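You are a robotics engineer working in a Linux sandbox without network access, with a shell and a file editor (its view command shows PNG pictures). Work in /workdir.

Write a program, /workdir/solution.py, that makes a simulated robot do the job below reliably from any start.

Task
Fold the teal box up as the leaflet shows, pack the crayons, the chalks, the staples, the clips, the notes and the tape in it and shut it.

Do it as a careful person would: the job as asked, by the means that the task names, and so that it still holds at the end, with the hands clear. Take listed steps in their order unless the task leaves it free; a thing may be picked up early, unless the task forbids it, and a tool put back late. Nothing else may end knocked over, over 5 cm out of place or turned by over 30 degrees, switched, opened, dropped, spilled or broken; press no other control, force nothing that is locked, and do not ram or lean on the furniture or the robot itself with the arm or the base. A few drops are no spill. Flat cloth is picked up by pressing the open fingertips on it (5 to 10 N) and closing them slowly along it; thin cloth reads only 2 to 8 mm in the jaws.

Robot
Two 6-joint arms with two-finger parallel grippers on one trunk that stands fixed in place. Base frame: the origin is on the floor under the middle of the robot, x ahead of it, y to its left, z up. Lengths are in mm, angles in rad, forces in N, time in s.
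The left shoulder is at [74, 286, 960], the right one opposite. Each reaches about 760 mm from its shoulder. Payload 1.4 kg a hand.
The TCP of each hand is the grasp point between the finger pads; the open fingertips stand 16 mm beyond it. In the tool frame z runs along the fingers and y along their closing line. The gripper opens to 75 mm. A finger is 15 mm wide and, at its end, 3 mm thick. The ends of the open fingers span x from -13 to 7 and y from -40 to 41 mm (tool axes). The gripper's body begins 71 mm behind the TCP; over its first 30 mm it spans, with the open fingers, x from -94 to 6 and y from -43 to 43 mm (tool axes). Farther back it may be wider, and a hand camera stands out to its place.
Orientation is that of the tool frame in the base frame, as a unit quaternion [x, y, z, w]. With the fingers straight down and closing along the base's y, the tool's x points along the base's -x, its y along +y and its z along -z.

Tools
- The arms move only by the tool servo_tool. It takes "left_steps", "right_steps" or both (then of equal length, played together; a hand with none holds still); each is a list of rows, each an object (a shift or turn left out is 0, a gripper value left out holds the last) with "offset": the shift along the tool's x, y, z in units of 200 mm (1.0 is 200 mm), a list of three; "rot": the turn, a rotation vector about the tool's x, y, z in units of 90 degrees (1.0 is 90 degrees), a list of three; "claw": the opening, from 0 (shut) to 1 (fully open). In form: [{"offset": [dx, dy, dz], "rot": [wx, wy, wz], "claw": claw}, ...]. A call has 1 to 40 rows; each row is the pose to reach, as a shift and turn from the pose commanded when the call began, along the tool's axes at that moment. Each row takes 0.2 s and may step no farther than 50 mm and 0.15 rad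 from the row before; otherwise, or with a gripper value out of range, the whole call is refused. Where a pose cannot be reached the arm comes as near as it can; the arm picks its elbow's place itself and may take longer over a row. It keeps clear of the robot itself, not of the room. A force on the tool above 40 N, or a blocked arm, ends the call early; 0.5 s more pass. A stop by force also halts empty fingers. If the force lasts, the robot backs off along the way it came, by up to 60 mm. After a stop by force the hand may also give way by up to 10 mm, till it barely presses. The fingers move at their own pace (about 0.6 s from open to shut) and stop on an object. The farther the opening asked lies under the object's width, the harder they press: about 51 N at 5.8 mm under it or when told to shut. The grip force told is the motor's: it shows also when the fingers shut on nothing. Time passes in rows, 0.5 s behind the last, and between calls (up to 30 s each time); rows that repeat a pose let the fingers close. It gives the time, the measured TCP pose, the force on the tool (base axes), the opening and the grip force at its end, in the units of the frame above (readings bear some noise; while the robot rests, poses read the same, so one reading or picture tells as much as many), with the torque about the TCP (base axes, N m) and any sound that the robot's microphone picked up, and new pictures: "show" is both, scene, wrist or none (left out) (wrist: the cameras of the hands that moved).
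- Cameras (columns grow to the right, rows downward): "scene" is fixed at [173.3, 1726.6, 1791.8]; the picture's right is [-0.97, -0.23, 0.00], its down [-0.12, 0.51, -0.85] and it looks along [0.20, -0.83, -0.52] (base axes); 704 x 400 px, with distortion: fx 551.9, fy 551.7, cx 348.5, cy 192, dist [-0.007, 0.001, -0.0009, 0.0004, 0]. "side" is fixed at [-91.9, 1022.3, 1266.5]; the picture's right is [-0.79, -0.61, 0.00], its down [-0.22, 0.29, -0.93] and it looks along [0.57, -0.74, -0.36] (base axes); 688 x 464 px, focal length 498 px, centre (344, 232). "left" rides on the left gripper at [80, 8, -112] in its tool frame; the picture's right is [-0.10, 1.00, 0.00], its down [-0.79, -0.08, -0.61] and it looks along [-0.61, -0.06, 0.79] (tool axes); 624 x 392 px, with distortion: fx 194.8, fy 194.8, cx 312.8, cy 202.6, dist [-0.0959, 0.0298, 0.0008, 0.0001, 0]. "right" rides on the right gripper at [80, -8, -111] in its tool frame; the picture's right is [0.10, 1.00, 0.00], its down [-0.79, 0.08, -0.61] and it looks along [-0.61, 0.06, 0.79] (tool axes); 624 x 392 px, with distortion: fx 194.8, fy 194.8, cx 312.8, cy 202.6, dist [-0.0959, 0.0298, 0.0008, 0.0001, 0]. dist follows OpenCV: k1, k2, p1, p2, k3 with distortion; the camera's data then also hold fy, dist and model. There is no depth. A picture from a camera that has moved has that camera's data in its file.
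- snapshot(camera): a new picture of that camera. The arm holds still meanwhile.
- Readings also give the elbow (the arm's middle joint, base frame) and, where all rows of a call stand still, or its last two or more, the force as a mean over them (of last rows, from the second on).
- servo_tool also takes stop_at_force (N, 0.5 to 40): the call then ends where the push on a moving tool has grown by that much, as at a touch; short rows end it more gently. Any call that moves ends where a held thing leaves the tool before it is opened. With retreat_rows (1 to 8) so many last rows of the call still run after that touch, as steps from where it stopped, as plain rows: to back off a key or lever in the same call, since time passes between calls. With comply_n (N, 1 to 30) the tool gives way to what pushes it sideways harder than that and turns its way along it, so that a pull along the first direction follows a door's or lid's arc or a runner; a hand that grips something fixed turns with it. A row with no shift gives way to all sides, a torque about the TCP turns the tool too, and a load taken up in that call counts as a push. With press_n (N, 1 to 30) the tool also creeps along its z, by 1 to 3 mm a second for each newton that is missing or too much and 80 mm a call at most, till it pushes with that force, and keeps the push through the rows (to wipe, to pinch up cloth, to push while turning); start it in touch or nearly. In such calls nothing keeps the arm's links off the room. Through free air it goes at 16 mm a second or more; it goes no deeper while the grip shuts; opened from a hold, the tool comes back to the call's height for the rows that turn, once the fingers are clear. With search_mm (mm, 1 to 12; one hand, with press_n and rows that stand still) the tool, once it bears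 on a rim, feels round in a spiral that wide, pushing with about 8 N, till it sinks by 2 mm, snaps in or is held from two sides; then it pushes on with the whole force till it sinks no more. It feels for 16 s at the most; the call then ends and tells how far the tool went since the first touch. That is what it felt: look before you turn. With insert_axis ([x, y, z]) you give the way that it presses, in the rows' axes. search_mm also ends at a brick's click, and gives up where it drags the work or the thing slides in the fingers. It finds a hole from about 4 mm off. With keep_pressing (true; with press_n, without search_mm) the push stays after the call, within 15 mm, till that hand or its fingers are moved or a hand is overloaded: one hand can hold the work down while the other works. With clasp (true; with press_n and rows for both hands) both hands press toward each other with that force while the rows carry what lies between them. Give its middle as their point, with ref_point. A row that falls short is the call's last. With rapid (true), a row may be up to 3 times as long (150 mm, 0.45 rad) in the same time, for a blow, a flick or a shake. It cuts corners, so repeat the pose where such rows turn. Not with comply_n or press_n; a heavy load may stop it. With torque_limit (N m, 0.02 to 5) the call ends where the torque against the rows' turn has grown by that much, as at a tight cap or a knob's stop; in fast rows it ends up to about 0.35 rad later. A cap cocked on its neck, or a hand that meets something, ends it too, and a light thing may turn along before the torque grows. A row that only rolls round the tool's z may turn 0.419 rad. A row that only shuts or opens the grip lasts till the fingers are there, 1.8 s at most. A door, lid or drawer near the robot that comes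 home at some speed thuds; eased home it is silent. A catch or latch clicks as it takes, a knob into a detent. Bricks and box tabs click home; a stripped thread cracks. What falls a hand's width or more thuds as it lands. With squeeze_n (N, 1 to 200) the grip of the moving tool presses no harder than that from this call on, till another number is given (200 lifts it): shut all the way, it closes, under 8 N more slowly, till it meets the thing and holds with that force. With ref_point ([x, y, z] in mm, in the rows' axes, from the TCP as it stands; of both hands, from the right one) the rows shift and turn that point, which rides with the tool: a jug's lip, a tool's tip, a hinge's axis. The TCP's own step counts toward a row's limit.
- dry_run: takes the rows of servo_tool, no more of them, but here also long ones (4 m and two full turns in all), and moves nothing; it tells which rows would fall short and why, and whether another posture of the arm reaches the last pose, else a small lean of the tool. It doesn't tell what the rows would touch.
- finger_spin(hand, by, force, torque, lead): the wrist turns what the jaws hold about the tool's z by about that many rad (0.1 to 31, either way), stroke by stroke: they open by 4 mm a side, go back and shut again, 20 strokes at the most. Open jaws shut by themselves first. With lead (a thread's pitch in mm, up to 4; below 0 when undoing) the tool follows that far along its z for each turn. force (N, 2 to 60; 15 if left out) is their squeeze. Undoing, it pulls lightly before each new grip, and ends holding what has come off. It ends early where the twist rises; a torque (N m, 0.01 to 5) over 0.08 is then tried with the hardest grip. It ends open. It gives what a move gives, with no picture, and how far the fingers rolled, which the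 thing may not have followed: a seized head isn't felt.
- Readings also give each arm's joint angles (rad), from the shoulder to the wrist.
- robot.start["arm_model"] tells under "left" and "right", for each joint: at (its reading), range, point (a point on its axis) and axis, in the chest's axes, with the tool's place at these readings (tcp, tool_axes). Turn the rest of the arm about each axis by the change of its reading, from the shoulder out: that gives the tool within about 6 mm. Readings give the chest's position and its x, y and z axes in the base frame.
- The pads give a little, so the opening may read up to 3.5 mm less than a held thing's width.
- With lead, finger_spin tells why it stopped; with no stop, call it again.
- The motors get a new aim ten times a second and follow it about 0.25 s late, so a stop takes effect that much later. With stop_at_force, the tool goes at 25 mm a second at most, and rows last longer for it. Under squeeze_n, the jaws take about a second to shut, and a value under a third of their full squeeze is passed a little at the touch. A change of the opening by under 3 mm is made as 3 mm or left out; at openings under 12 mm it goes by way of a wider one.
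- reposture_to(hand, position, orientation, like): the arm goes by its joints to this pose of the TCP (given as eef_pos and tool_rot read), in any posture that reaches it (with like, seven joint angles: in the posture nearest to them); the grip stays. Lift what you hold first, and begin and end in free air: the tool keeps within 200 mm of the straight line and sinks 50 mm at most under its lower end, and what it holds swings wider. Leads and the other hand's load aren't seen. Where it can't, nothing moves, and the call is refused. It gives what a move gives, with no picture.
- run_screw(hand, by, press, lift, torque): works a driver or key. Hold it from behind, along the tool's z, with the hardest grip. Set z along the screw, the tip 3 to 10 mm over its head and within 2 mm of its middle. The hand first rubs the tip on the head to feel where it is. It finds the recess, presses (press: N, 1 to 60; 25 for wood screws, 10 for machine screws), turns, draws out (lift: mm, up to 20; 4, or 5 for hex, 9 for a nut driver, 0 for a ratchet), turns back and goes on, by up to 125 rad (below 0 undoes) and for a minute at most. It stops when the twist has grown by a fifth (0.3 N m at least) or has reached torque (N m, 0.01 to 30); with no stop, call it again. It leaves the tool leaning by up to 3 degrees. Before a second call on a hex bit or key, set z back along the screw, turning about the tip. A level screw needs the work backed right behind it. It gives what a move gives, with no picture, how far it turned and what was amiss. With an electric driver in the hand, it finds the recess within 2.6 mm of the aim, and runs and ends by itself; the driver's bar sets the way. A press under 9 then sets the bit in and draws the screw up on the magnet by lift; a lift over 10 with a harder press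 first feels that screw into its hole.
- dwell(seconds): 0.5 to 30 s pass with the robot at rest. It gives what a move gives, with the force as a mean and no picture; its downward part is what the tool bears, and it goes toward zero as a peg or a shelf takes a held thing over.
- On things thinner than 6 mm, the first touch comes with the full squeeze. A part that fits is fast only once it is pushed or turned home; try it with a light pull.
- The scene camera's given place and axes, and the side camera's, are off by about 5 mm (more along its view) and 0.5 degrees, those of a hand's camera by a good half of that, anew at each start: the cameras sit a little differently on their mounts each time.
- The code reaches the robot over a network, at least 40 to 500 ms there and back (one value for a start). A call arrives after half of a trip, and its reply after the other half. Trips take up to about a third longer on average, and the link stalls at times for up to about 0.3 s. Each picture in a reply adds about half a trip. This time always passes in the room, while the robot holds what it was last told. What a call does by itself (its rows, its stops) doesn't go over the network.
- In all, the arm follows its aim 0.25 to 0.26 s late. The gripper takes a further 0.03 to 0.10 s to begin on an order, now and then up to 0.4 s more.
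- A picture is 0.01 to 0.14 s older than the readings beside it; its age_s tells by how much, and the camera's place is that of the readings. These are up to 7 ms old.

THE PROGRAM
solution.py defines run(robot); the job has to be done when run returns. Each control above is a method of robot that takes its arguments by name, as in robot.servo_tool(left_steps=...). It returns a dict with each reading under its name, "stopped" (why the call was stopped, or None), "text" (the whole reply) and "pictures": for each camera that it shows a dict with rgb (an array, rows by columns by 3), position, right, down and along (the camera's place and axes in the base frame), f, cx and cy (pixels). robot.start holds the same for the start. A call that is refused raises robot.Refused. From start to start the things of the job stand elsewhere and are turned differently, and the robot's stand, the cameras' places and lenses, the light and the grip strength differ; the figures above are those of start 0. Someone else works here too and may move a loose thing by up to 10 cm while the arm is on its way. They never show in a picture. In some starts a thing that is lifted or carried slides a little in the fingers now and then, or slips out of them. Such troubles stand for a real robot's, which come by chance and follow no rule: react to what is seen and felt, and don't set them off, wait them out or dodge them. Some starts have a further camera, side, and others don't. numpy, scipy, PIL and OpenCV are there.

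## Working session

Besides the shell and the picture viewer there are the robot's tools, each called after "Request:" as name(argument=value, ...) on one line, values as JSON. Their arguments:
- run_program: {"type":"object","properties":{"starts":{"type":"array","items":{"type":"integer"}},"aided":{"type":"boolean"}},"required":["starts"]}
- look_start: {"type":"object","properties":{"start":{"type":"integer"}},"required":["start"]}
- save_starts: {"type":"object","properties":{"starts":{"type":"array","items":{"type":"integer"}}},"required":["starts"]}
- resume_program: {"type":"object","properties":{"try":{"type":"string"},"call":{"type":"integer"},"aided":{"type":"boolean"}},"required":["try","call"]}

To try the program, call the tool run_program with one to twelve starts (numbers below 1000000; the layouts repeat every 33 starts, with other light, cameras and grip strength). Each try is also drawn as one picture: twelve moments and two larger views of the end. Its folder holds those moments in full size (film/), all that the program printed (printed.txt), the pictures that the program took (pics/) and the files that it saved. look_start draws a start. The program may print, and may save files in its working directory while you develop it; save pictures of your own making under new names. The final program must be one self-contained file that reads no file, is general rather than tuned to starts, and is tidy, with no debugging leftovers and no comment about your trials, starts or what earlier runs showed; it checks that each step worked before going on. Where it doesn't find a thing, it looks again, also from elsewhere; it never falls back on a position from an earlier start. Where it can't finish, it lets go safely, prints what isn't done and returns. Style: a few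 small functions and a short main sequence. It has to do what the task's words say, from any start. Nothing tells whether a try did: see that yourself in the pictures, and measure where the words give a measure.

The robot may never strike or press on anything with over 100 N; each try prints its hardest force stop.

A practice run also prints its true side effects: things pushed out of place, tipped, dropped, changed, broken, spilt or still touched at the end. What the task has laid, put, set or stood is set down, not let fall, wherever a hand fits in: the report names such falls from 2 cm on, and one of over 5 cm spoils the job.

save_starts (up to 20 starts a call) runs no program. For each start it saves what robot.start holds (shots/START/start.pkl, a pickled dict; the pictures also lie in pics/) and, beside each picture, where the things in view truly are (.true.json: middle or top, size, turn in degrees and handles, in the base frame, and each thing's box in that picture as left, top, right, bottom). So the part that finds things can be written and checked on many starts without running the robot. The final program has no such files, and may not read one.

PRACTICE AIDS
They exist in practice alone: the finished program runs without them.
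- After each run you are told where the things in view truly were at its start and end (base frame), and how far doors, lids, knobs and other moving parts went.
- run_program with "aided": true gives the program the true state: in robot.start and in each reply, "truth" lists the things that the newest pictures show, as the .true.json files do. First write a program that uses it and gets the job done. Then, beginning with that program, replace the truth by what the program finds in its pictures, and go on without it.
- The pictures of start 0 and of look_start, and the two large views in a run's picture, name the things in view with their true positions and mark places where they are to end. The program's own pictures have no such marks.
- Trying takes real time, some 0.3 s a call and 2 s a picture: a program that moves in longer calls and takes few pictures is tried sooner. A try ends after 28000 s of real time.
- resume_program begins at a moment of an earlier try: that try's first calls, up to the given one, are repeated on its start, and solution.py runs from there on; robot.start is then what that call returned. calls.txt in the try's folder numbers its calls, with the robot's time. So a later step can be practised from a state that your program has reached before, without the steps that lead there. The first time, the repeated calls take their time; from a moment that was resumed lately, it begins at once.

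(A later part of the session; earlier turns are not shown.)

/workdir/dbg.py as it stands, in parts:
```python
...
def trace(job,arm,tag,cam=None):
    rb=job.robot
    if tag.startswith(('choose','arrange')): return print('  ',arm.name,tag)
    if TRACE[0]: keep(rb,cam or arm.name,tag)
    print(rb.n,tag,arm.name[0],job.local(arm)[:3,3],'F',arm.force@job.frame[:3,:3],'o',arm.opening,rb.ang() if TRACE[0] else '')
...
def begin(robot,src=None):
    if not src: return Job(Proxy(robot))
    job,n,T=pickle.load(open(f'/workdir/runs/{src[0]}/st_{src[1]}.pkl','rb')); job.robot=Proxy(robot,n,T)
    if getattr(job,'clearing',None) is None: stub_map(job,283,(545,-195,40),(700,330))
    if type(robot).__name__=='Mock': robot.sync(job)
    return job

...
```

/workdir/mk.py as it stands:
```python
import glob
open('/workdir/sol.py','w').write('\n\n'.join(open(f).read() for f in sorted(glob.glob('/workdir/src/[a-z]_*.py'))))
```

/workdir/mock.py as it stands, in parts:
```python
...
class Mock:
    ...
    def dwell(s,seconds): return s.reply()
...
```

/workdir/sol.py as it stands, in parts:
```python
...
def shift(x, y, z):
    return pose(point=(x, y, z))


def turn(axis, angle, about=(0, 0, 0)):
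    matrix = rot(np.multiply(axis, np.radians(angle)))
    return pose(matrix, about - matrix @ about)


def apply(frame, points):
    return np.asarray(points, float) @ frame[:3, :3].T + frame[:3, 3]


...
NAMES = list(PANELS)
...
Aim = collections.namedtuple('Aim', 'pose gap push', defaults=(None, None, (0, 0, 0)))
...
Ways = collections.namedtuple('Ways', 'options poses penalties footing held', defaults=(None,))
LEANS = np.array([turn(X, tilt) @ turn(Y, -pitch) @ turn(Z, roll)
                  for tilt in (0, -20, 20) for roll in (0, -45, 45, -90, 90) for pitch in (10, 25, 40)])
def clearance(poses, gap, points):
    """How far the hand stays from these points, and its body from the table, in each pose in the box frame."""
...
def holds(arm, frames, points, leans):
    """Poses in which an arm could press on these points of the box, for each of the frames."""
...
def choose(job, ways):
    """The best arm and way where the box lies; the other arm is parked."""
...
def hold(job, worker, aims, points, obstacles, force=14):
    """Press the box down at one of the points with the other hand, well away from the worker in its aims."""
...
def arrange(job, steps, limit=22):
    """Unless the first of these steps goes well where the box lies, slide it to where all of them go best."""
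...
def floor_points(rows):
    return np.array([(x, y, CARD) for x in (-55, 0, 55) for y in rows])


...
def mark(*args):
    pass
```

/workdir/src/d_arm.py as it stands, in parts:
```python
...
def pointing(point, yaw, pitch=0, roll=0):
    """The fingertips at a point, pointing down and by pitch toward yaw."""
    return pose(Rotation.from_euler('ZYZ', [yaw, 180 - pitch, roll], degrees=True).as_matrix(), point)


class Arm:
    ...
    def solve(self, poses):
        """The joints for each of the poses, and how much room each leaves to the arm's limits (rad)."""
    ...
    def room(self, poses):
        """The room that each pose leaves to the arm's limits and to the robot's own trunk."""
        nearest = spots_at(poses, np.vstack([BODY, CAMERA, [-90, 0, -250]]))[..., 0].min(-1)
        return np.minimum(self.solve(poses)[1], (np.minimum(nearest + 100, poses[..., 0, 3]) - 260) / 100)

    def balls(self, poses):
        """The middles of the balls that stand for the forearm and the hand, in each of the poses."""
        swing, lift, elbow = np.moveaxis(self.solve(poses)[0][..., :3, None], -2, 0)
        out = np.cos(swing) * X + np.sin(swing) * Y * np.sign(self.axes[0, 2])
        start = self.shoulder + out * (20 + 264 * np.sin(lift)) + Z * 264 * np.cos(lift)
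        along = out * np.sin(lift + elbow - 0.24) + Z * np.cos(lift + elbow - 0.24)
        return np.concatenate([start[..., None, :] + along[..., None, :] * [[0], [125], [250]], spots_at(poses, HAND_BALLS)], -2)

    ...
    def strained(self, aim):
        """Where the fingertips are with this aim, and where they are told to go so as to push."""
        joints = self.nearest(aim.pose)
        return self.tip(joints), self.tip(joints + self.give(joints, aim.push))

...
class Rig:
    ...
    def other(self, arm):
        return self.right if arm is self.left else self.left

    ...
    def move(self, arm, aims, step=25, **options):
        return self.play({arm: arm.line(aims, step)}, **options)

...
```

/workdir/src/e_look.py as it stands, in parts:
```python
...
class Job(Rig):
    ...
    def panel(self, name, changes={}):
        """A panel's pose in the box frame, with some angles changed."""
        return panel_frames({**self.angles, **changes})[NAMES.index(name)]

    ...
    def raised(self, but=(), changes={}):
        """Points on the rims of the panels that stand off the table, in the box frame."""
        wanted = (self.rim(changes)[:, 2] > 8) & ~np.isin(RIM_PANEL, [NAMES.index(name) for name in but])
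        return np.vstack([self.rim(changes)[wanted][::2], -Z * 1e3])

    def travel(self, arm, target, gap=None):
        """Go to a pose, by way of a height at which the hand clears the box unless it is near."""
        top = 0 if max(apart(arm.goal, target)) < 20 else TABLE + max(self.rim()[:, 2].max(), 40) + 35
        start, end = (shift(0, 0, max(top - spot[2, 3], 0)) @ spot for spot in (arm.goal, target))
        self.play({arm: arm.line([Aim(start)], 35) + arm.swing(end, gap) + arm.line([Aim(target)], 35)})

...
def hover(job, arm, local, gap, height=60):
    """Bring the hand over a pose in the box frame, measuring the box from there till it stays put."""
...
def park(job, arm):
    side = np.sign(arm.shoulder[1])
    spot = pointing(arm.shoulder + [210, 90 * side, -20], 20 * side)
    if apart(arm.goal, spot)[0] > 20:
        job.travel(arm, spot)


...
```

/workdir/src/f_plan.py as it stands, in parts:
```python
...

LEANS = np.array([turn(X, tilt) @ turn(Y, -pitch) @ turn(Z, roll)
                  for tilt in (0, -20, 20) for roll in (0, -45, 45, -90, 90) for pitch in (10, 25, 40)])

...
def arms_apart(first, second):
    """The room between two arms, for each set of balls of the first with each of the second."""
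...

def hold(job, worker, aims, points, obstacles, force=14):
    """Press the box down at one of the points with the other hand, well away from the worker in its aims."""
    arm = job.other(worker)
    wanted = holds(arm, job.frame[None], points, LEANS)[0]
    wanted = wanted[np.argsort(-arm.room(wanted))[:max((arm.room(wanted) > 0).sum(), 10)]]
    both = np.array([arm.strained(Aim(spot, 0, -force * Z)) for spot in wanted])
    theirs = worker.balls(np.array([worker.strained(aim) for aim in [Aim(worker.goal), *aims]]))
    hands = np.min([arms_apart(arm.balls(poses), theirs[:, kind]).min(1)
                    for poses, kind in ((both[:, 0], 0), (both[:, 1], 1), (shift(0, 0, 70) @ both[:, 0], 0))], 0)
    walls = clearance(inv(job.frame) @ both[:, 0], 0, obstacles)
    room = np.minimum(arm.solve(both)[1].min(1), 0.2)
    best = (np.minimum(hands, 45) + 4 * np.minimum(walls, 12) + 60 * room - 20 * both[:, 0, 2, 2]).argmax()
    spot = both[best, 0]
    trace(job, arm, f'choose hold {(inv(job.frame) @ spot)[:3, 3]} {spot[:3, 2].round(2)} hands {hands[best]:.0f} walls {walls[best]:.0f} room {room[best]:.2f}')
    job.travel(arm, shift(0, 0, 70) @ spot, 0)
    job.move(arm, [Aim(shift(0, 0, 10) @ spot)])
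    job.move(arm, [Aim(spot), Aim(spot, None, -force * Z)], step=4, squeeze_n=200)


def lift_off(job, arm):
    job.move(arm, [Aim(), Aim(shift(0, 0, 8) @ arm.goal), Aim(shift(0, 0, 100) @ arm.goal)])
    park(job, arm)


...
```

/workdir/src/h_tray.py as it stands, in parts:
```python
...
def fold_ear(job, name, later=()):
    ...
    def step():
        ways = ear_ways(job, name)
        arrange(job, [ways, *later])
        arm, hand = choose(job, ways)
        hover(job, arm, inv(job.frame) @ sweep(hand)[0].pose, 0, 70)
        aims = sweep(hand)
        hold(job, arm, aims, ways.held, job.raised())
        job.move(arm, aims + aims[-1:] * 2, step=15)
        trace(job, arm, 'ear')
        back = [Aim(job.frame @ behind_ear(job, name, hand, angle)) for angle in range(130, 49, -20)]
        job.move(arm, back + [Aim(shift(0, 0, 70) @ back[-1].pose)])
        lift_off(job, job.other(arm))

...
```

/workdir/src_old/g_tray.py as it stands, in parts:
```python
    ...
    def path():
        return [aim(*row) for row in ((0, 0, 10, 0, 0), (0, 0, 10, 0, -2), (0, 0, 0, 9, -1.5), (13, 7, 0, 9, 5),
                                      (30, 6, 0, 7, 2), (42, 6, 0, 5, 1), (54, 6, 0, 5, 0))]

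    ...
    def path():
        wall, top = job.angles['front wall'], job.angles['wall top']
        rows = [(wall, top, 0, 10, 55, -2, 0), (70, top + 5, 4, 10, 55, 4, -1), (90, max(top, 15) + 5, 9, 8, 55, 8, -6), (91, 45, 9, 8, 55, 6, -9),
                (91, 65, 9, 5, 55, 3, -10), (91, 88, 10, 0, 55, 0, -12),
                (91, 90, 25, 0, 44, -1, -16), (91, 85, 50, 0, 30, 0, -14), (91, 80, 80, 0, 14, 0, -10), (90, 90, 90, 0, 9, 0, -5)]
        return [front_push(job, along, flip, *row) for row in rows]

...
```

```bash
cd /workdir; cut -c1-200 runs/065_start15/printed.txt | sed -e 's/fw:90 wt:90 iw:90 //; s/rs:90 rfe:90 //; s/ls:90 lfe:90 //' | head -90
```

```text
   left arrange 72 -> [383 115 -90] [5.]
325 seel ok 0.96/0.04 d[-0.5  1.2 -3.9] rbe:-47 lbe:96 | ls:90 wt:86 lbe:89 iw:93 fw:89 rs:90 box 482,137,741 -88 t0
332 seel ok 0.92/0.04 d[ 0.8  4.4 -0.6] rbe:-47 lbe:96 | ls:90 wt:86 lbe:89 iw:93 fw:89 rs:90 box 393,112,742 -91 t0
   right choose 7
336 seer ok 0.96/0.06 d[ 2.   2.  -4.7] rbe:-45 lbe:93 | rbe:-45 rs:90 wt:86 iw:93 fw:89 box 393,112,742 -91 t0
   left choose hold [-55.   10.    3.2] [ 0.2 -0.1 -1. ] hands 48 walls 16 room 0.20
342 ear r [85.5 49.3 19.4] F [-3.1  3.7  0. ] o 0.0 rbe:167 ls:90 rs:92 lbe:89 iw:93 fw:89 wt:86 box 393,112,741 -91 t0
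347 seer ok 0.98/0.01 d[-1.1 -0.2  3.8] rbe:91 lbe:91 | rbe:89 rs:92 lbe:89 wt:86 iw:93 box 393,112,741 -91 t0
== 347 
   left arrange 25 -> [ 333  290 -150] [ 0. 12.  0.]
351 seel ok 0.89/0.04 d[ 0.5 -2.5 -0.3] rbe:92 lbe:91 | ls:90 lbe:89 wt:86 iw:93 fw:89 rbe:89 rs:92 box 393,112,741 -91 t0
358 seel ok 0.89/0.04 d[ 0.   1.7 -1.4] rbe:92 lbe:92 | ls:90 wt:86 lbe:89 iw:93 fw:89 rbe:89 rs:92 box 346,287,742 -151 t0
   left choose 0
361 seel ok 0.97/0.01 d[ 6.3 -0.3  7. ] rbe:89 lbe:89 | lbe:89 ls:90 rbe:89 box 346,287,742 -151 t0
  ! 366 ['stopped in row 6 (left hand): the force on the tool passed its limit at 40 N (the readings are from after the stop); the commanded pose is now the mea']
372 seel ok 0.99/0.02 d[-8.1 -2.1 -0.7] rbe:89 lbe:89 | llw:5 lbe:89 ls:90 rbe:89 box 342,287,742 -152 t0
== 372 
   left choose 0
375 seel ok 0.98/0.01 d[2.9 0.3 2. ] rbe:89 lbe:89 | llw:5 lbe:89 ls:90 rbe:89 box 342,287,742 -152 t0
382 pry l [-106.5  182.4   11.2] F [-2.  -0.7 16.8] o 32.5 llw:60 lbe:89 ls:90 rbe:89 box 343,287,742 -152 t0
386 seel ok 0.96/0.01 d[-4.1 -3.2 -0.4] rbe:89 lbe:88 lw:29 | llw:28 lbe:89 ls:90 rbe:89 box 341,286,742 -153 t0
== 386 
   left choose 0
389 seel ok 0.96/0.01 d[-0.7 -0.6 -1.5] rbe:89 lbe:89 lw:29 | llw:28 lbe:89 ls:90 rbe:89 box 341,286,742 -153 t0
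  ! 393 ['stopped in row 2 (left hand): the force on the tool passed its limit at 40 N (the readings are from after the stop); the commanded pose is now the mea']
399 seel ok 0.95/0.02 d[-0.2 -1.2  0.5] rbe:89 lbe:89 lw:29 | llw:28 lbe:89 ls:90 rbe:89 box 341,286,742 -153 t0
== 399 
   left choose 0
402 seel ok 0.97/0.01 d[ 1.  -0.8 -0.5] rbe:89 lbe:89 lw:29 | llw:28 lbe:89 ls:90 rbe:89 box 341,286,742 -153 t0
407 fold 36 132 42 26 l [-68.5 180.9   6.6] F [-2.2  0.4 19.9] o 21.1 llw:144 lbe:89 rbe:89 ls:90 box 342,286,742 -153 t0
411 seel ok 0.98/0.01 d[-0.3 -0.4  0.8] rbe:89 lbe:89 lw:79 | llw:78 lbe:89 ls:90 rbe:89 box 341,284,742 -153 t0
== 411 
   left choose 0
414 seel ok 0.94/0.01 d[-2.  -0.8 -1.7] rbe:89 lbe:89 lw:79 | llw:78 lbe:89 ls:90 rbe:89 box 341,284,742 -153 t0
419 fold 42 132 40 34 l [-68.4 184.4  10. ] F [-1.1  1.1 18.5] o 29.4 llw:133 lbe:89 rbe:89 ls:90 box 342,284,742 -153 t0
422 flat l [-60.1 183.7   2.3] F [-6.9  1.2 21.9] o 32.2 llw:146 lbe:89 ls:90 rbe:89 box 335,281,742 -153 t0
425 seel BAD 0.80/0.01 d[-27.3 -11.4   2.3] rbe:89 lbe:89 lw:84 | llw:86 lbe:89 ls:90 rbe:89 box 325,285,742 -158 t0
428 seel ok 0.94/0.02 d[ 0.8  1.2 -3.6] rbe:89 lbe:89 lw:86 | llw:86 lbe:89 ls:90 rbe:89 box 325,285,742 -158 t0
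== 428 
   left choose 0
431 seel ok 0.92/0.01 d[-0.5 -2.   1.4] rbe:89 lbe:88 lw:87 | llw:86 lbe:89 ls:90 rbe:89 box 325,285,742 -158 t0
436 fold 42 132 40 34 l [-66.6 182.7   8.6] F [-1.   0.8 21.3] o 29.4 llw:134 lbe:89 rbe:89 ls:90 box 325,285,742 -158 t0
439 flat l [-57.9 182.7   2.4] F [-7.2  1.2 21.5] o 31.9 llw:148 lbe:89 ls:90 rbe:89 box 317,283,742 -158 t0
442 seel BAD 0.88/0.02 d[-28.9  -9.2   1.5] rbe:88 lbe:89 lw:84 | llw:87 lbe:89 ls:90 rbe:89 box 308,288,742 -163 t0
445 seel ok 0.97/0.01 d[ 0.8  0.8 -2.5] rbe:89 lbe:88 lw:88 | llw:87 lbe:89 ls:90 rbe:89 box 308,288,742 -163 t0
== 445 
   left arrange 240 -> [358 290 -15] [0. 0.]
448 seel ok 0.86/0.03 d[-2.2 -1.8 -4.3] rbe:90 lbe:88 lw:88 | ls:90 lbe:89 wt:86 iw:93 fw:89 llw:87 rbe:89 box 308,288,742 -163 t0
455 seel ok 0.88/0.05 d[-1.1  3.6 -7.7] rbe:90 lbe:89 lw:88 | ls:90 lbe:89 wt:86 iw:93 fw:89 llw:87 rbe:89 box 370,289,742 -16 t0
   left choose 0
458 seel ok 0.94/0.01 d[ 2.6  0.8 13.2] rbe:90 lbe:89 lw:88 | rbe:89 rs:92 llw:87 lbe:89 box 370,289,742 -16 t0
461 seel ok 0.94/0.01 d[0.4 1.3 0. ] rbe:90 lbe:89 lw:88 | rbe:89 rs:92 llw:87 lbe:89 box 370,289,742 -16 t0
468 pry l [ 94.1 182.1  -3.3] F [ 1.8  2.3 12. ] o 0.0 rlw:4 rbe:89 rs:92 llw:87 lbe:89 box 372,289,742 -16 t0
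472 seel ok 0.99/0.01 d[-5.2  2.4 -0.5] rbe:89 lbe:89 lw:87 | rlw:4 rbe:89 rs:92 llw:87 box 369,290,742 -15 t0
== 472 
   left choose 0
475 seel ok 0.91/0.01 d[1.9 0.6 1.5] rbe:89 lbe:89 lw:87 | rlw:4 rbe:89 rs:92 llw:87 lbe:89 box 369,290,742 -15 t0
482 pry l [ 93.7 184.3  -3.3] F [ 1.8  1.5 12.5] o 0.0 rlw:4 rbe:89 rs:92 llw:87 lbe:89 box 371,290,742 -15 t0
486 seel ok 0.96/0.00 d[-5.7  1.4 -1.7] rbe:89 lbe:89 lw:87 | rlw:4 rbe:89 rs:92 llw:87 box 368,290,742 -14 t0
== 486 
   left choose 0
489 seel ok 0.92/0.01 d[0.8 0.2 1.1] rbe:89 lbe:89 lw:88 | rlw:4 rbe:89 rs:92 llw:87 lbe:89 box 368,290,742 -14 t0
496 pry l [104.9 185.2   9.2] F [ 2.9  0.4 15.8] o 32.2 rlw:52 rbe:89 rs:92 llw:87 lbe:89 box 368,290,742 -14 t0
500 seel ok 0.97/0.01 d[-7.4  2.9 -1.7] rbe:88 rw:24 lbe:89 lw:87 | rlw:23 rbe:89 rs:92 llw:87 box 365,290,742 -13 t0
== 500 
   left choose 0
503 seel ok 0.95/0.01 d[-0.7  0.4 -0.1] rbe:88 rw:24 lbe:89 lw:88 | rlw:23 rbe:89 rs:92 llw:87 lbe:89 box 365,290,742 -13 t0
508 fold 34 132 42 24 l [ 72.1 183.9   3.2] F [ 2.6  1.6 17.7] o 18.9 rlw:135 rbe:89 llw:87 rs:92 lbe:89 box 365,290,742 -12 t0
512 seel ok 0.94/0.01 d[-4.2  2.4  0.7] rbe:88 rw:71 lbe:89 lw:87 | rlw:71 rbe:89 rs:92 llw:87 lbe:89 box 362,291,742 -12 t0
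== 512 
   left choose 0
515 seel ok 0.92/0.01 d[-2.5  1.6 -0.7] rbe:87 rw:71 lbe:89 lw:87 | rlw:71 rbe:89 rs:92 llw:87 lbe:89 box 362,291,742 -12 t0
520 fold 42 132 40 34 l [ 67.5 182.9   7. ] F [ 2.3  1.7 17. ] o 30.1 rlw:132 rbe:89 llw:87 lbe:89 rs:92 box 363,291,742 -12 t0
523 flat l [ 50.7 182.1  -0.3] F [ 6.3  1.1 19.8] o 32.5 rlw:158 rbe:89 llw:87 rs:92 lbe:89 box 352,292,742 -11 t0
526 seel BAD 0.95/0.02 d[-23.2   4.2   0.3] rbe:88 rw:92 lbe:89 lw:88 | rlw:94 rbe:89 rs:92 llw:87 lbe:89 box 346,291,742 -9 t0
529 seel ok 0.96/0.01 d[-0.4 -0.9 -1.9] rbe:87 rw:94 lbe:89 lw:87 | rlw:94 rbe:89 rs:92 lbe:89 llw:87 box 346,291,742 -9 t0
== 529 
   left choose 0
532 seel ok 0.87/0.02 d[-2.7 -0.6 -0.4] rbe:86 rw:94 lbe:89 lw:87 | llw:87 rlw:94 lbe:89 rbe:89 ls:90 box 346,291,742 -9 t0
539 pry l [-19.7 263.7  12.6] F [-0.6  6.3 20.7] o 32.2 lf:53 llw:87 rlw:94 lbe:89 rbe:89 ls:90 box 346,291,742 -9 t0
543 seel ok 0.90/0.02 d[ 1.5 -6.3 -1.3] tuck:22 rbe:86 rw:94 lbe:90 lw:87 | lf:24 llw:87 rlw:94 lbe:89 rbe:89 ls:90 box 346,286,742 -9 t0
== 543 
   left choose 0
546 seel ok 0.87/0.02 d[-1.   1.3  0.2] tuck:22 rbe:86 rw:94 lbe:90 lw:87 | lf:24 llw:87 rlw:94 lbe:89 rbe:89 ls:90 box 346,286,742 -9 t0
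551 fold 33 132 42 24 l [-19.3 234.    6.4] F [-1.1  5.  23.7] o 18.6 lf:130 llw:87 rlw:94 lbe:88 rbe:89 ls:90 box 346,286,742 -9 t0
555 seel ok 0.88/0.02 d[ 3.  -6.1 -0.1] tuck:69 rbe:86 rw:94 lbe:90 lw:87 | lf:70 llw:87 rlw:94 lbe:88 rbe:89 ls:90 box 346,281,742 -10 t0
== 555 
   left choose 0
558 seel ok 0.92/0.01 d[-1.   0.8 -1.3] tuck:68 rbe:87 rw:94 lbe:90 lw:88 | lf:70 llw:87 rlw:94 lbe:88 rbe:89 ls:90 box 346,281,742 -10 t0
563 fold 43 132 39 35 l [-20.1 220.9  10.4] F [ 0.7 -0.1 28.3] o 30.4 lf:136 llw:87 rlw:94 lbe:88 rbe:89 ls:90 box 346,281,742 -10 t0
```

View /workdir/runs/065_start15/film.png

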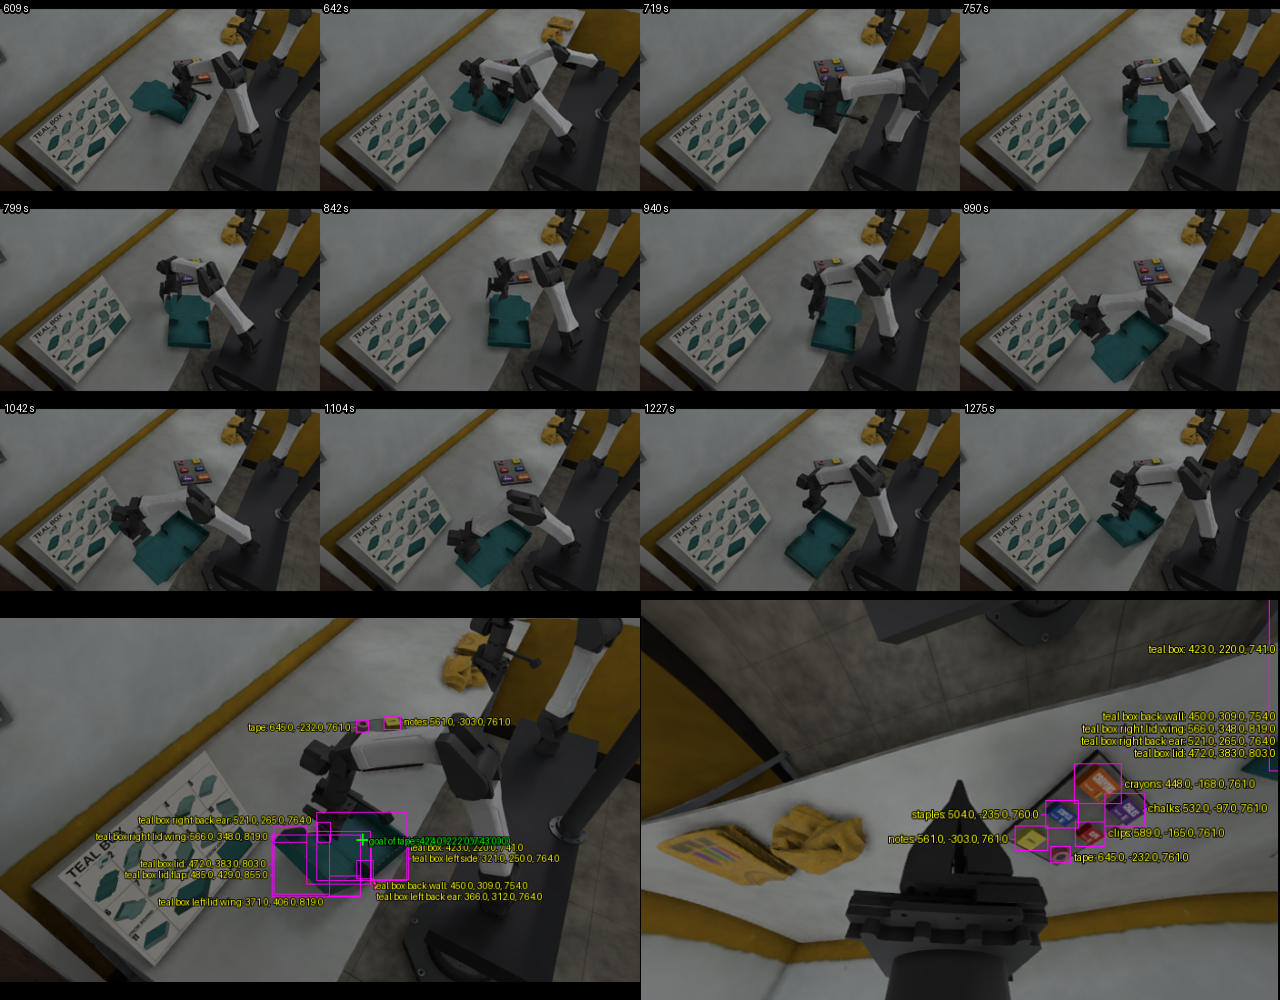

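```bash
cd /workdir
cat > src/j_lid.py <<'E'
# ---------------------------------------------------------------- the lid

HANDOVER = 42


def on_lid(job, hand, wall, lid):
    """The pose in which the shut fingertips, turned like this hand, touch the lid's outer face at these angles."""
    frame = job.panel('lid', {'back wall': wall, 'lid': lid})
    along, normal = frame[:3, 1], frame[:3, 2]
    slope = np.arctan2(-hand[:3, 2] @ normal, -hand[:3, 2] @ along) + 0.2
    return shift(*apply(frame, [0, 224, -3 - 35 * np.tan(np.clip(slope, 0, 1))])) @ hand


def lid_ways(job):
    hands = [turn(Y, tilt) @ pointing((0, 0, 0), -90, lean, roll) for tilt in (-20, 0, 20) for lean in (20, 32) for roll in (-90, 90)]
    poses = np.array([[on_lid(job, hand, *angles) for angles in ((25, 0), (90, 90), (90, HANDOVER))] for hand in hands])
    return Ways(hands, poses, 60 * abs(poses[:, 0, 0, 2]) ** 2, floor_points([-50, 50]), floor_points([-25]))


def shut_lid(job):
    def aims(rows):
        normals = [job.panel('lid', {'back wall': wall, 'lid': lid})[:3, 2] for wall, lid, *_ in rows]
        return [Aim(job.frame @ on_lid(job, hand, wall, lid), 0, job.frame[:3, :3] @ (force * normal + [0, back, -down]))
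                for normal, (wall, lid, force, back, down) in zip(normals, rows)]

    ways, start = lid_ways(job), job.angles['back wall']
    arrange(job, [ways])
    arm, hand = choose(job, ways)
    rising = [(start - 6, 0, 0, 0, 0), (start + 10, 1, 0.7, 0, 0), (60, 4, 2, 0, 0), (75, 6, 2.7, 0, 0), (88, 8, 3.3, 0, 0.5),
              (90, 15, 5, 0, 1), (90, 28, 4, 0, 1.5), (90, HANDOVER, 3.3, 0, 1.5)]
    first = on_lid(job, hand, start - 6, 0)
    hover(job, arm, first @ shift(0, 0, -60), 0, 10)
    swept = np.vstack([job.raised((), {'back wall': 90, 'lid': lid}) for lid in (20, HANDOVER + 5)])
    hold(job, arm, aims(rising), ways.held, swept)
    for part in (rising[:1], rising[1:3], rising[3:5], rising[5:6], rising[6:]):
        job.move(arm, aims(part), step=12)
        trace(job, arm, 'rise')
    holder = job.other(arm)
    out = job.frame @ shift(0, 0, 55) @ inv(job.frame) @ holder.goal
    job.move(holder, [Aim(), Aim(out), Aim(job.frame @ shift(0, -110, 10) @ inv(job.frame) @ out)], step=15)
    trace(job, holder, 'out')
    for part in ([(90, 55, 3.5, 0.3, 1)], [(88, 66, 4, 1, 0)], [(85, 74, 4, 1.5, 0)], [(85, 82, 4.2, 1.5, 0)], [(90, 90, 5, 0, 0)], [(90, 91, 14, 0, 0)]):
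        job.move(arm, aims(part), step=6)
        trace(job, holder, 'shut')
        trace(job, arm, 'shut')
    job.robot.dwell(seconds=3)
    for part in ([(90, 90, 2, 0, 0)], [(90, 80, 0, 0, 0)], [(90, 55, 0, 0, 0)]):
        job.move(arm, aims(part), step=6)
        trace(job, holder, 'up')
E
python3 mk.py
cat > solution.py <<'E'
import sys; sys.path.insert(0,'/workdir')
from dbg import *
def run(robot):
    job=begin(robot,('065_start15',594)); arm=job.left; rb=job.robot
    shut_lid(job)
E
python3 mock.py 15 2>&1 | head -12
```

```text
   left choose 13
   right choose hold [-54.99 -24.99   3.04] [ 0.09  0.69 -0.72] hands 53 walls -7 room 0.20
600 rise l [ 15.01 233.84  14.86] F [0. 0. 0.] o 2.5 
601 rise l [ 13.18 146.71 129.43] F [0. 0. 0.] o 2.5 
602 rise l [  9.13  50.37 150.95] F [0. 0. 0.] o 2.5 
603 rise l [  3.64  26.14 145.61] F [0. 0. 0.] o 2.5 
604 rise l [  3.86  -7.29 120.  ] F [0. 0. 0.] o 2.5 
605 out r [ -44.29 -132.31   72.48] F [0. 0. 0.] o 2.5 
606 shut r [ -44.29 -132.31   72.48] F [0. 0. 0.] o 2.5 
606 shut l [  3.92 -20.13 102.43] F [0. 0. 0.] o 2.5 
607 shut r [ -44.29 -132.31   72.48] F [0. 0. 0.] o 2.5 
607 shut l [  5.23 -23.09  88.17] F [0. 0. 0.] o 2.5 
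```

```bash
cd /workdir; python3 - <<'E'
p='/workdir/src/j_lid.py'; s=open(p).read()
s=s.replace('''    slope = np.arctan2(-hand[:3, 2] @ normal, -hand[:3, 2] @ along) + 0.2
    return shift(*apply(frame, [0, 224, -3 - 35 * np.tan(np.clip(slope, 0, 1))])) @ hand''','''    slope = max(np.arctan2(-hand[:3, 2] @ normal, -hand[:3, 2] @ along) + 0.2, 0)
    return shift(*apply(frame, [0, 259 - 35 * np.cos(slope), -3 - 35 * np.sin(slope)])) @ hand''')
open(p,'w').write(s)
E
python3 mk.py; cat > t1.py <<'E'
from dbg import *
job,n,T=pickle.load(open('/workdir/runs/065_start15/st_594.pkl','rb'))
L,R=job.arms
for ho in (30,42):
  sw=np.vstack([job.raised((), {'back wall': 90, 'lid': lid}) for lid in (20, ho + 5)])
  for z in (3,21):
    for y in (-40,-25,-10):
        P=holds(R,job.frame[None],np.array([(x,y,z) for x in (-70,0,70)]),LEANS)[0]; ok=R.room(P)>.1; P=inv(job.frame)@P[ok]; c=clearance(P,0,sw); i=c.argmax(); print(ho,z,y,ok.sum(),c[i].round(),P[i,:3,3],P[i,:3,2].round(2),P[i,:3,0].round(2))
E
python3 t1.py
```

```text
30 3 -40 71 -4.0 [ -0. -40.   3.] [ 0.5  0.5 -0.7] [-0.9  0.3 -0.4]
30 3 -25 59 -2.0 [-70. -25.   3.] [ 0.1  0.4 -0.9] [-1.   0.2 -0. ]
30 3 -10 51 -5.0 [ -0. -10.   3.] [-0.   0.7 -0.7] [-0.9 -0.3 -0.2]
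30 21 -40 71 1.0 [-70. -40.  21.] [-0.2  0.5 -0.9] [ 0.9 -0.2 -0.3]
30 21 -25 58 4.0 [ -0. -25.  21.] [ 0.5  0.5 -0.7] [-0.9  0.3 -0.4]
30 21 -10 53 6.0 [-70. -10.  21.] [ 0.1  0.6 -0.8] [-1.   0.2 -0. ]
42 3 -40 71 -4.0 [ -0. -40.   3.] [ 0.5  0.5 -0.7] [-0.9  0.3 -0.4]
42 3 -25 59 -7.0 [ 70. -25.   3.] [ 0.5  0.5 -0.7] [-0.8  0.4 -0.4]
42 3 -10 51 -6.0 [ -0. -10.   3.] [-0.   0.7 -0.7] [-0.9  0.3  0.3]
42 21 -40 71 -4.0 [ 70. -40.  21.] [ 0.1  0.7 -0.7] [-0.5 -0.6 -0.6]
42 21 -25 58 -6.0 [ 70. -25.  21.] [ 0.   0.7 -0.7] [-0.9  0.4  0.3]
42 21 -10 53 -8.0 [ -0. -10.  21.] [-0.   0.7 -0.7] [-0.9  0.3  0.3]
```

```bash
cd /workdir; python3 - <<'E'
p='/workdir/src/f_plan.py'; s=open(p).read()
a=s.index('def hold(job'); b=s.index('def lift_off')
s=s[:a]+'''def best_hold(job, worker, aims, wanted, obstacles):
    """Of these poses for the other hand, the one that keeps best away from the obstacles and from the worker."""
    arm = job.other(worker)
    wanted = wanted[np.argsort(-arm.room(wanted))[:max((arm.room(wanted) > 0).sum(), 10)]]
    both = np.array([arm.strained(Aim(spot, 0, -HOLD * Z)) for spot in wanted])
    theirs = worker.balls(np.array([worker.strained(aim) for aim in aims]))
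    hands = np.min([arms_apart(arm.balls(poses), theirs[:, kind]).min(1)
                    for poses, kind in ((both[:, 0], 0), (both[:, 1], 1), (shift(0, 0, 70) @ both[:, 0], 0))], 0)
    walls = clearance(inv(job.frame) @ both[:, 0], 0, obstacles)
    room = np.minimum(arm.solve(both)[1].min(1), 0.2)
    best = (np.minimum(hands, 45) + 4 * np.minimum(walls, 12) + 60 * room - 20 * both[:, 0, 2, 2]).argmax()
    spot = inv(job.frame) @ both[best, 0]
    trace(job, arm, f'choose hold {spot[:3, 3]} {spot[:3, 2].round(2)} hands {hands[best]:.0f} walls {walls[best]:.0f} room {room[best]:.2f}')
    return spot


def press(job, arm, spot, gap=None, force=HOLD):
    """Come down on a spot of the box and bear on it."""
    job.move(arm, job.aims([shift(0, 0, 12) @ spot], gap), squeeze_n=200)
    job.move(arm, job.aims([spot]) + job.aims([spot], down=force), step=3)


def hold_floor(job, worker, aims, points):
    """Press the floor down at one of the points with the other hand."""
    arm = job.other(worker)
    spot = best_hold(job, worker, [Aim(worker.goal), *aims], holds(arm, job.frame[None], points, LEANS)[0], job.raised())
    job.travel(arm, job.frame @ shift(0, 0, 70) @ spot, 0)
    press(job, arm, spot)


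'''+s[b:]
s=s.replace("LEANS = np.array(","HOLD = 14\nLEANS = np.array(").replace("for roll in (0, -45, 45, -90, 90)","for roll in (0, -45, 45)")
open(p,'w').write(s)
p='/workdir/src/h_tray.py'; s=open(p).read()
s=s.replace("hold(job, arm, aims, ways.held, job.raised())","hold_floor(job, arm, aims, ways.held)")
open(p,'w').write(s)
p='/workdir/src/j_lid.py'; s=open(p).read()
s=s.replace("floor_points([-50, 50]), floor_points([-25]))","floor_points([-60, 50]), floor_points([-72]) + 44 * Z)")
a=s.index('    first = on_lid'); b=s.index('    for part in (rising[:1]')
s=s[:a]+'''    holder, first = job.other(arm), on_lid(job, hand, start - 6, 0) @ shift(0, 0, -60)
    stops = np.array([shift(*point) @ turn(Y, tilt) @ pointing((0, 0, 0), 90, lean, roll) for point in ways.held
                      for tilt in (-25, -12, 0, 12, 25) for lean in (20, 30) for roll in (-90, 90)])
    swept = np.vstack([job.raised(NAMES[:4], {'back wall': 90, 'lid': lid}) for lid in (20, HANDOVER + 5)])
    stop = best_hold(job, arm, aims(rising), job.frame @ stops, swept[swept[:, 2] > 60])
    park(job, arm)
    hover(job, holder, stop, 7)
    press(job, holder, stop)
    job.move(holder, [Aim(None, None, 5 * job.frame[:3, 1] - HOLD * Z)])
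    trace(job, holder, 'stop')
    job.travel(arm, job.frame @ first, 0)
'''+s[b:]
a=s.index('    holder = job.other(arm)\n    out'); b=s.index("    trace(job, holder, 'out')")
s=s[:a]+'''    job.move(holder, job.aims([stop, stop @ shift(0, 0, -10), shift(0, -40, 0) @ stop @ shift(0, 0, -60)]), step=15)
'''+s[b:]
open(p,'w').write(s)
E
python3 mk.py;python3 mock.py 15 2>&1 | head -8
```

```text
   left choose 13
   right choose hold [-55.02 -71.91  47.09] [-0.    0.34 -0.94] hands 47 walls 19 room 0.20
600 stop r [ -48.42 -106.14  -15.67] F [0. 0. 0.] o 7.0 
602 rise l [ 15.03 238.16  39.93] F [0. 0. 0.] o 2.5 
603 rise l [ 15.28 148.31 130.77] F [0. 0. 0.] o 2.5 
604 rise l [  9.13  50.37 150.95] F [0. 0. 0.] o 2.5 
605 rise l [  3.64  26.14 145.61] F [0. 0. 0.] o 2.5 
606 rise l [  3.86  -7.29 120.  ] F [0. 0. 0.] o 2.5 
```

Request:
resume_program(try="065_start15", call=594, aided=true)

```text
start 15: the program ran to its end; ended at 1340 s after 47 calls; force stops 2, the hardest at 40 N; side effects: pack lid is still touched; picture: runs/066_start15/film.png
truly, at the start (base frame, mm): teal box middle [409.0, 184.0, 741.0], turned -99.0 degrees; crayons middle [448.0, -168.0, 761.0], turned 40.0 degrees; teal box inside top [410.0, 183.0, 743.0], turned -99.0 degrees; chalks middle [532.0, -97.0, 761.0], turned 40.0 degrees; staples middle [504.0, -235.0, 760.0], turned 40.0 degrees; clips middle [589.0, -165.0, 761.0], turned 40.0 degrees; notes middle [561.0, -303.0, 761.0], turned 40.0 degrees; tape middle [645.0, -232.0, 761.0], turned 40.0 degrees; teal box right front ear middle [290.0, 73.0, 741.0], turned to -0.0 degrees (shut 90.0, open 0.0); teal box right side middle [387.0, 56.0, 741.0], turned to 0.0 degrees (shut 90.0, open 0.0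); teal box front wall middle [313.0, 200.0, 741.0], turned to -0.0 degrees (shut 90.0, open 0.0); teal box wall top middle [288.0, 204.0, 741.0], turned to -0.0 degrees (shut 90.0, open 0.0); teal box inner wall middle [263.0, 208.0, 741.0], turned to -0.0 degrees (shut 90.0, open 0.0); teal box right back ear middle [482.0, 41.0, 741.0], turned to 0.0 degrees (shut 90.0, open 0.0); teal box back wall middle [504.0, 168.0, 741.0], turned to -0.0 degrees (shut 90.0, open 0.0); teal box left front ear middle [332.0, 327.0, 741.0], turned to -0.0 degrees (shut 90.0, open 0.0)
truly, at the end (base frame, mm): teal box middle [427.0, 200.0, 741.0], turned -16.0 degrees; crayons middle [448.0, -168.0, 761.0], turned 40.0 degrees; teal box inside top [427.0, 201.0, 743.0], turned -16.0 degrees; chalks middle [532.0, -97.0, 761.0], turned 40.0 degrees; staples middle [504.0, -235.0, 760.0], turned 40.0 degrees; clips middle [589.0, -165.0, 761.0], turned 40.0 degrees; notes middle [561.0, -303.0, 761.0], turned 40.0 degrees; tape middle [645.0, -232.0, 761.0], turned 40.0 degrees; teal box lid middle [434.0, 227.0, 829.0], turned to 60.8 degrees (shut 90.0, open 0.0); teal box lid flap middle [416.0, 165.0, 858.0], turned to 91.3 degrees (shut 90.0, open 0.0); teal box left lid wing middle [332.0, 243.0, 818.0], turned to 87.5 degrees (shut 90.0, open 0.0); teal box wall top middle [407.0, 131.0, 787.0], turned to 89.2 degrees (shut 90.0, open 0.0); teal box back wall middle [448.0, 274.0, 764.0], turned to 80.1 degrees (shut 90.0, open 0.0); teal box front wall middle [406.0, 128.0, 764.0], turned to 89.3 degrees (shut 90.0, open 0.0); teal box right lid wing middle [528.0, 186.0, 818.0], turned to 94.3 degrees (shut 90.0, open 0.0); teal box inner wall middle [408.0, 135.0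, 765.0], turned to 89.8 degrees (shut 90.0, open 0.0)
truly, parts that move: teal box right front ear turns from 90 (shut) to 0 (open) degrees: -0 at the start, -0 to -0 on the way, -0 at the end; teal box right side turns from 90 (shut) to 0 (open) degrees: 0 at the start, 0 to 91.7 on the way, 90.6 at the end; teal box front wall turns from 90 (shut) to 0 (open) degrees: -0 at the start, -0 to 90.6 on the way, 89.3 at the end; teal box wall top turns from 90 (shut) to 0 (open) degrees: -0 at the start, -0 to 89.2 on the way, 89.2 at the end; teal box inner wall turns from 90 (shut) to 0 (open) degrees: -0 at the start, -0 to 93 on the way, 89.8 at the end; teal box right back ear turns from 90 (shut) to 0 (open) degrees: 0 at the start, -44.8 to 166.7 on the way, 88.3 at the end; teal box back wall turns from 90 (shut) to 0 (open) degrees: -0 at the start, -0.9 to 90.6 on the way, 80.1 at the end; teal box left front ear turns from 90 (shut) to 0 (open) degrees: -0 at the start, -0 to 90.1 on the way, 89.6 at the end
87 rlw:94 box 423,220,741 -17 t0
610 rise l [ -2.7  57.3 150.1] F [3.4 3.6 1.3] o 0.0 lf:91 lfe:90 lid:9 wt:86 fw:91 iw:93 ls:90 llw:87 box 424,221,741 -17 t0
612 rise l [ -5.6  35.6 145.9] F [4.  4.5 0.9] o 0.0 lf:91 lfe:90 lid:21 wt:86 fw:91 iw:93 ls:90 llw:87 box 424,221,741 -17 t0
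614 rise l [ -6.3   1.  123.1] F [1.7 1.8 0.1] o 0.0 lid:45 lfe:90 lf:91 wt:86 fw:91 iw:93 ls:90 llw:87 box 424,221,741 -17 t0
616 out r [ -55.1 -132.2  102.4] F [ 2.2  5.2 -0.8] o 5.9 lid:45 lf:91 llw:87 wt:86 lfe:90 fw:89 rlw:94 iw:93 box 423,220,741 -17 t0
618 shut r [ -55.2 -132.5  102.1] F [ 1.5  2.9 -0.4] o 5.9 lid:57 lf:91 wt:86 llw:87 iw:93 lfe:90 fw:89 bw:90 box 423,219,741 -17 t0
619 shut l [ -6.7 -14.5 105.6] F [0.3 1.2 2.9] o 0.0 lid:57 lf:91 wt:86 llw:87 iw:93 fw:89 bw:91 rlw:94 box 423,219,741 -17 t0
621 shut r [ -55.1 -132.3  103. ] F [ 0.6  2.5 -0.7] o 5.9 lid:66 lf:91 wt:86 iw:93 llw:87 fw:89 bw:90 ls:90 box 423,219,741 -17 t0
622 shut l [ -7.4 -19.9  90.7] F [-0.3 -0.7  2.9] o 0.0 lid:66 lf:91 wt:86 iw:93 llw:87 fw:89 lfe:90 bw:90 box 423,219,741 -17 t0
624 shut r [ -55.1 -132.3  103. ] F [0.8 2.3 0.8] o 5.9 lid:71 lf:91 wt:86 iw:93 fw:89 llw:88 bw:90 lfe:90 box 423,219,741 -17 t0
625 shut l [ -7.8 -18.1  82. ] F [0.2 1.  3.1] o 0.0 lid:71 lf:91 wt:86 iw:93 fw:89 llw:88 bw:90 lfe:90 box 423,219,741 -17 t0
627 shut r [ -55.1 -132.3  103. ] F [ 0.4  1.6 -0.6] o 5.9 lid:74 lf:91 wt:86 iw:93 fw:89 llw:88 bw:90 lfe:90 box 423,219,741 -17 t0
628 shut l [ -8.  -18.8  76.4] F [-2.   2.6 11.9] o 0.0 lid:74 lf:91 wt:86 iw:93 fw:89 llw:88 bw:90 ls:90 box 423,219,741 -17 t0
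630 shut r [ -54.2 -132.6  103. ] F [ 0.5  1.8 -0.4] o 5.9 lid:74 lf:91 wt:86 iw:93 fw:89 llw:88 bw:91 ls:90 box 423,219,741 -17 t0
631 shut l [ -7.6 -20.   74.7] F [-5.7  7.7 26.8] o 0.0 lid:74 lf:91 wt:86 iw:93 fw:89 llw:88 bw:91 ls:90 box 423,219,741 -17 t0
633 shut r [ -54.4 -133.2  102.4] F [ 0.4  2.4 -0.5] o 5.9 lid:74 lf:91 wt:87 iw:92 fw:89 llw:88 bw:90 ls:90 box 423,219,741 -17 t0
634 shut l [-12.  -20.3  68.2] F [-6.2  6.  31.5] o 0.0 lid:74 lf:91 wt:88 iw:91 fw:89 llw:88 bw:90 ls:90 box 423,219,741 -17 t0
637 up r [ -54.3 -133.   103.4] F [ 1.5  1.1 -1.2] o 5.9 lid:74 lf:91 wt:89 iw:90 fw:89 llw:88 bw:90 ls:90 box 431,207,741 -17 t0
639 up r [ -54.3 -133.   103.4] F [ 0.5  1.7 -0.7] o 5.9 lid:74 lf:91 wt:89 iw:90 fw:89 llw:88 bw:90 ls:90 box 431,207,741 -17 t0
641 up r [ -54.3 -133.   103.4] F [ 0.7  1.5 -1. ] o 5.9 lid:61 lf:91 llw:88 wt:89 bw:80 fw:89 rlw:94 iw:90 box 427,200,741 -16 t0
```

```bash
cd /workdir; python3 - <<'E'
p='/workdir/src/j_lid.py'; s=open(p).read()
s=s.replace("floor_points([-72]) + 44 * Z)","floor_points([-63]) + 47 * Z)").replace("for lean in (20, 30) for roll","for lean in (30, 36) for roll").replace("hover(job, holder, stop, 7)","hover(job, holder, stop, 10)")
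s=s.replace("for lid in (20, HANDOVER + 5)","for lid in (30, 40, 50)").replace("swept[:, 2] > 60","swept[:, 2] > 90")
a=s.index('    for part in (rising[:1]')
s=s[:a]+'''    job.move(arm, aims(rising), step=12)
    job.move(holder, [Aim(None, None, -HOLD * Z)])
    for part in ([(90, 55, 3.5, 0, 1), (90, 66, 4, 0, 0)], [(90, 74, 4.5, 0, 0)], [(90, 79, 6, 0, 0)]):
        job.move(arm, aims(part), step=6)
        trace(job, holder, 'shut')
    job.move(holder, job.aims([stop, shift(0, -15, 10) @ stop, shift(0, -50, 0) @ stop @ shift(0, 0, -60)]), step=8)
    trace(job, holder, 'out')
    mark(job)
    for part in ([(90, 85, 5, 0, 0)], [(90, 90, 5, 0, 0)], [(90, 91, 14, 0, 0)]):
        job.move(arm, aims(part), step=6)
        trace(job, holder, 'shut')
    job.robot.dwell(seconds=10)
    mark(job)
    for part in ([(90, 90, 2, 0, 0)], [(90, 80, 0, 0, 0)], [(90, 55, 0, 0, 0)]):
        job.move(arm, aims(part), step=6)
        trace(job, holder, 'up')
'''
open(p,'w').write(s)
E
python3 mk.py;python3 mock.py 15 2>&1 | head -4
```

```text
   left choose 13
   right choose hold [-55.02 -62.93  50.1 ] [-0.    0.5  -0.87] hands 49 walls 17 room 0.20
600 stop r [ -52.44 -112.    -19.32] F [0. 0. 0.] o 10.0 
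604 shut r [ -59.85 -129.88  -23.36] F [0. 0. 0.] o 10.0 
```

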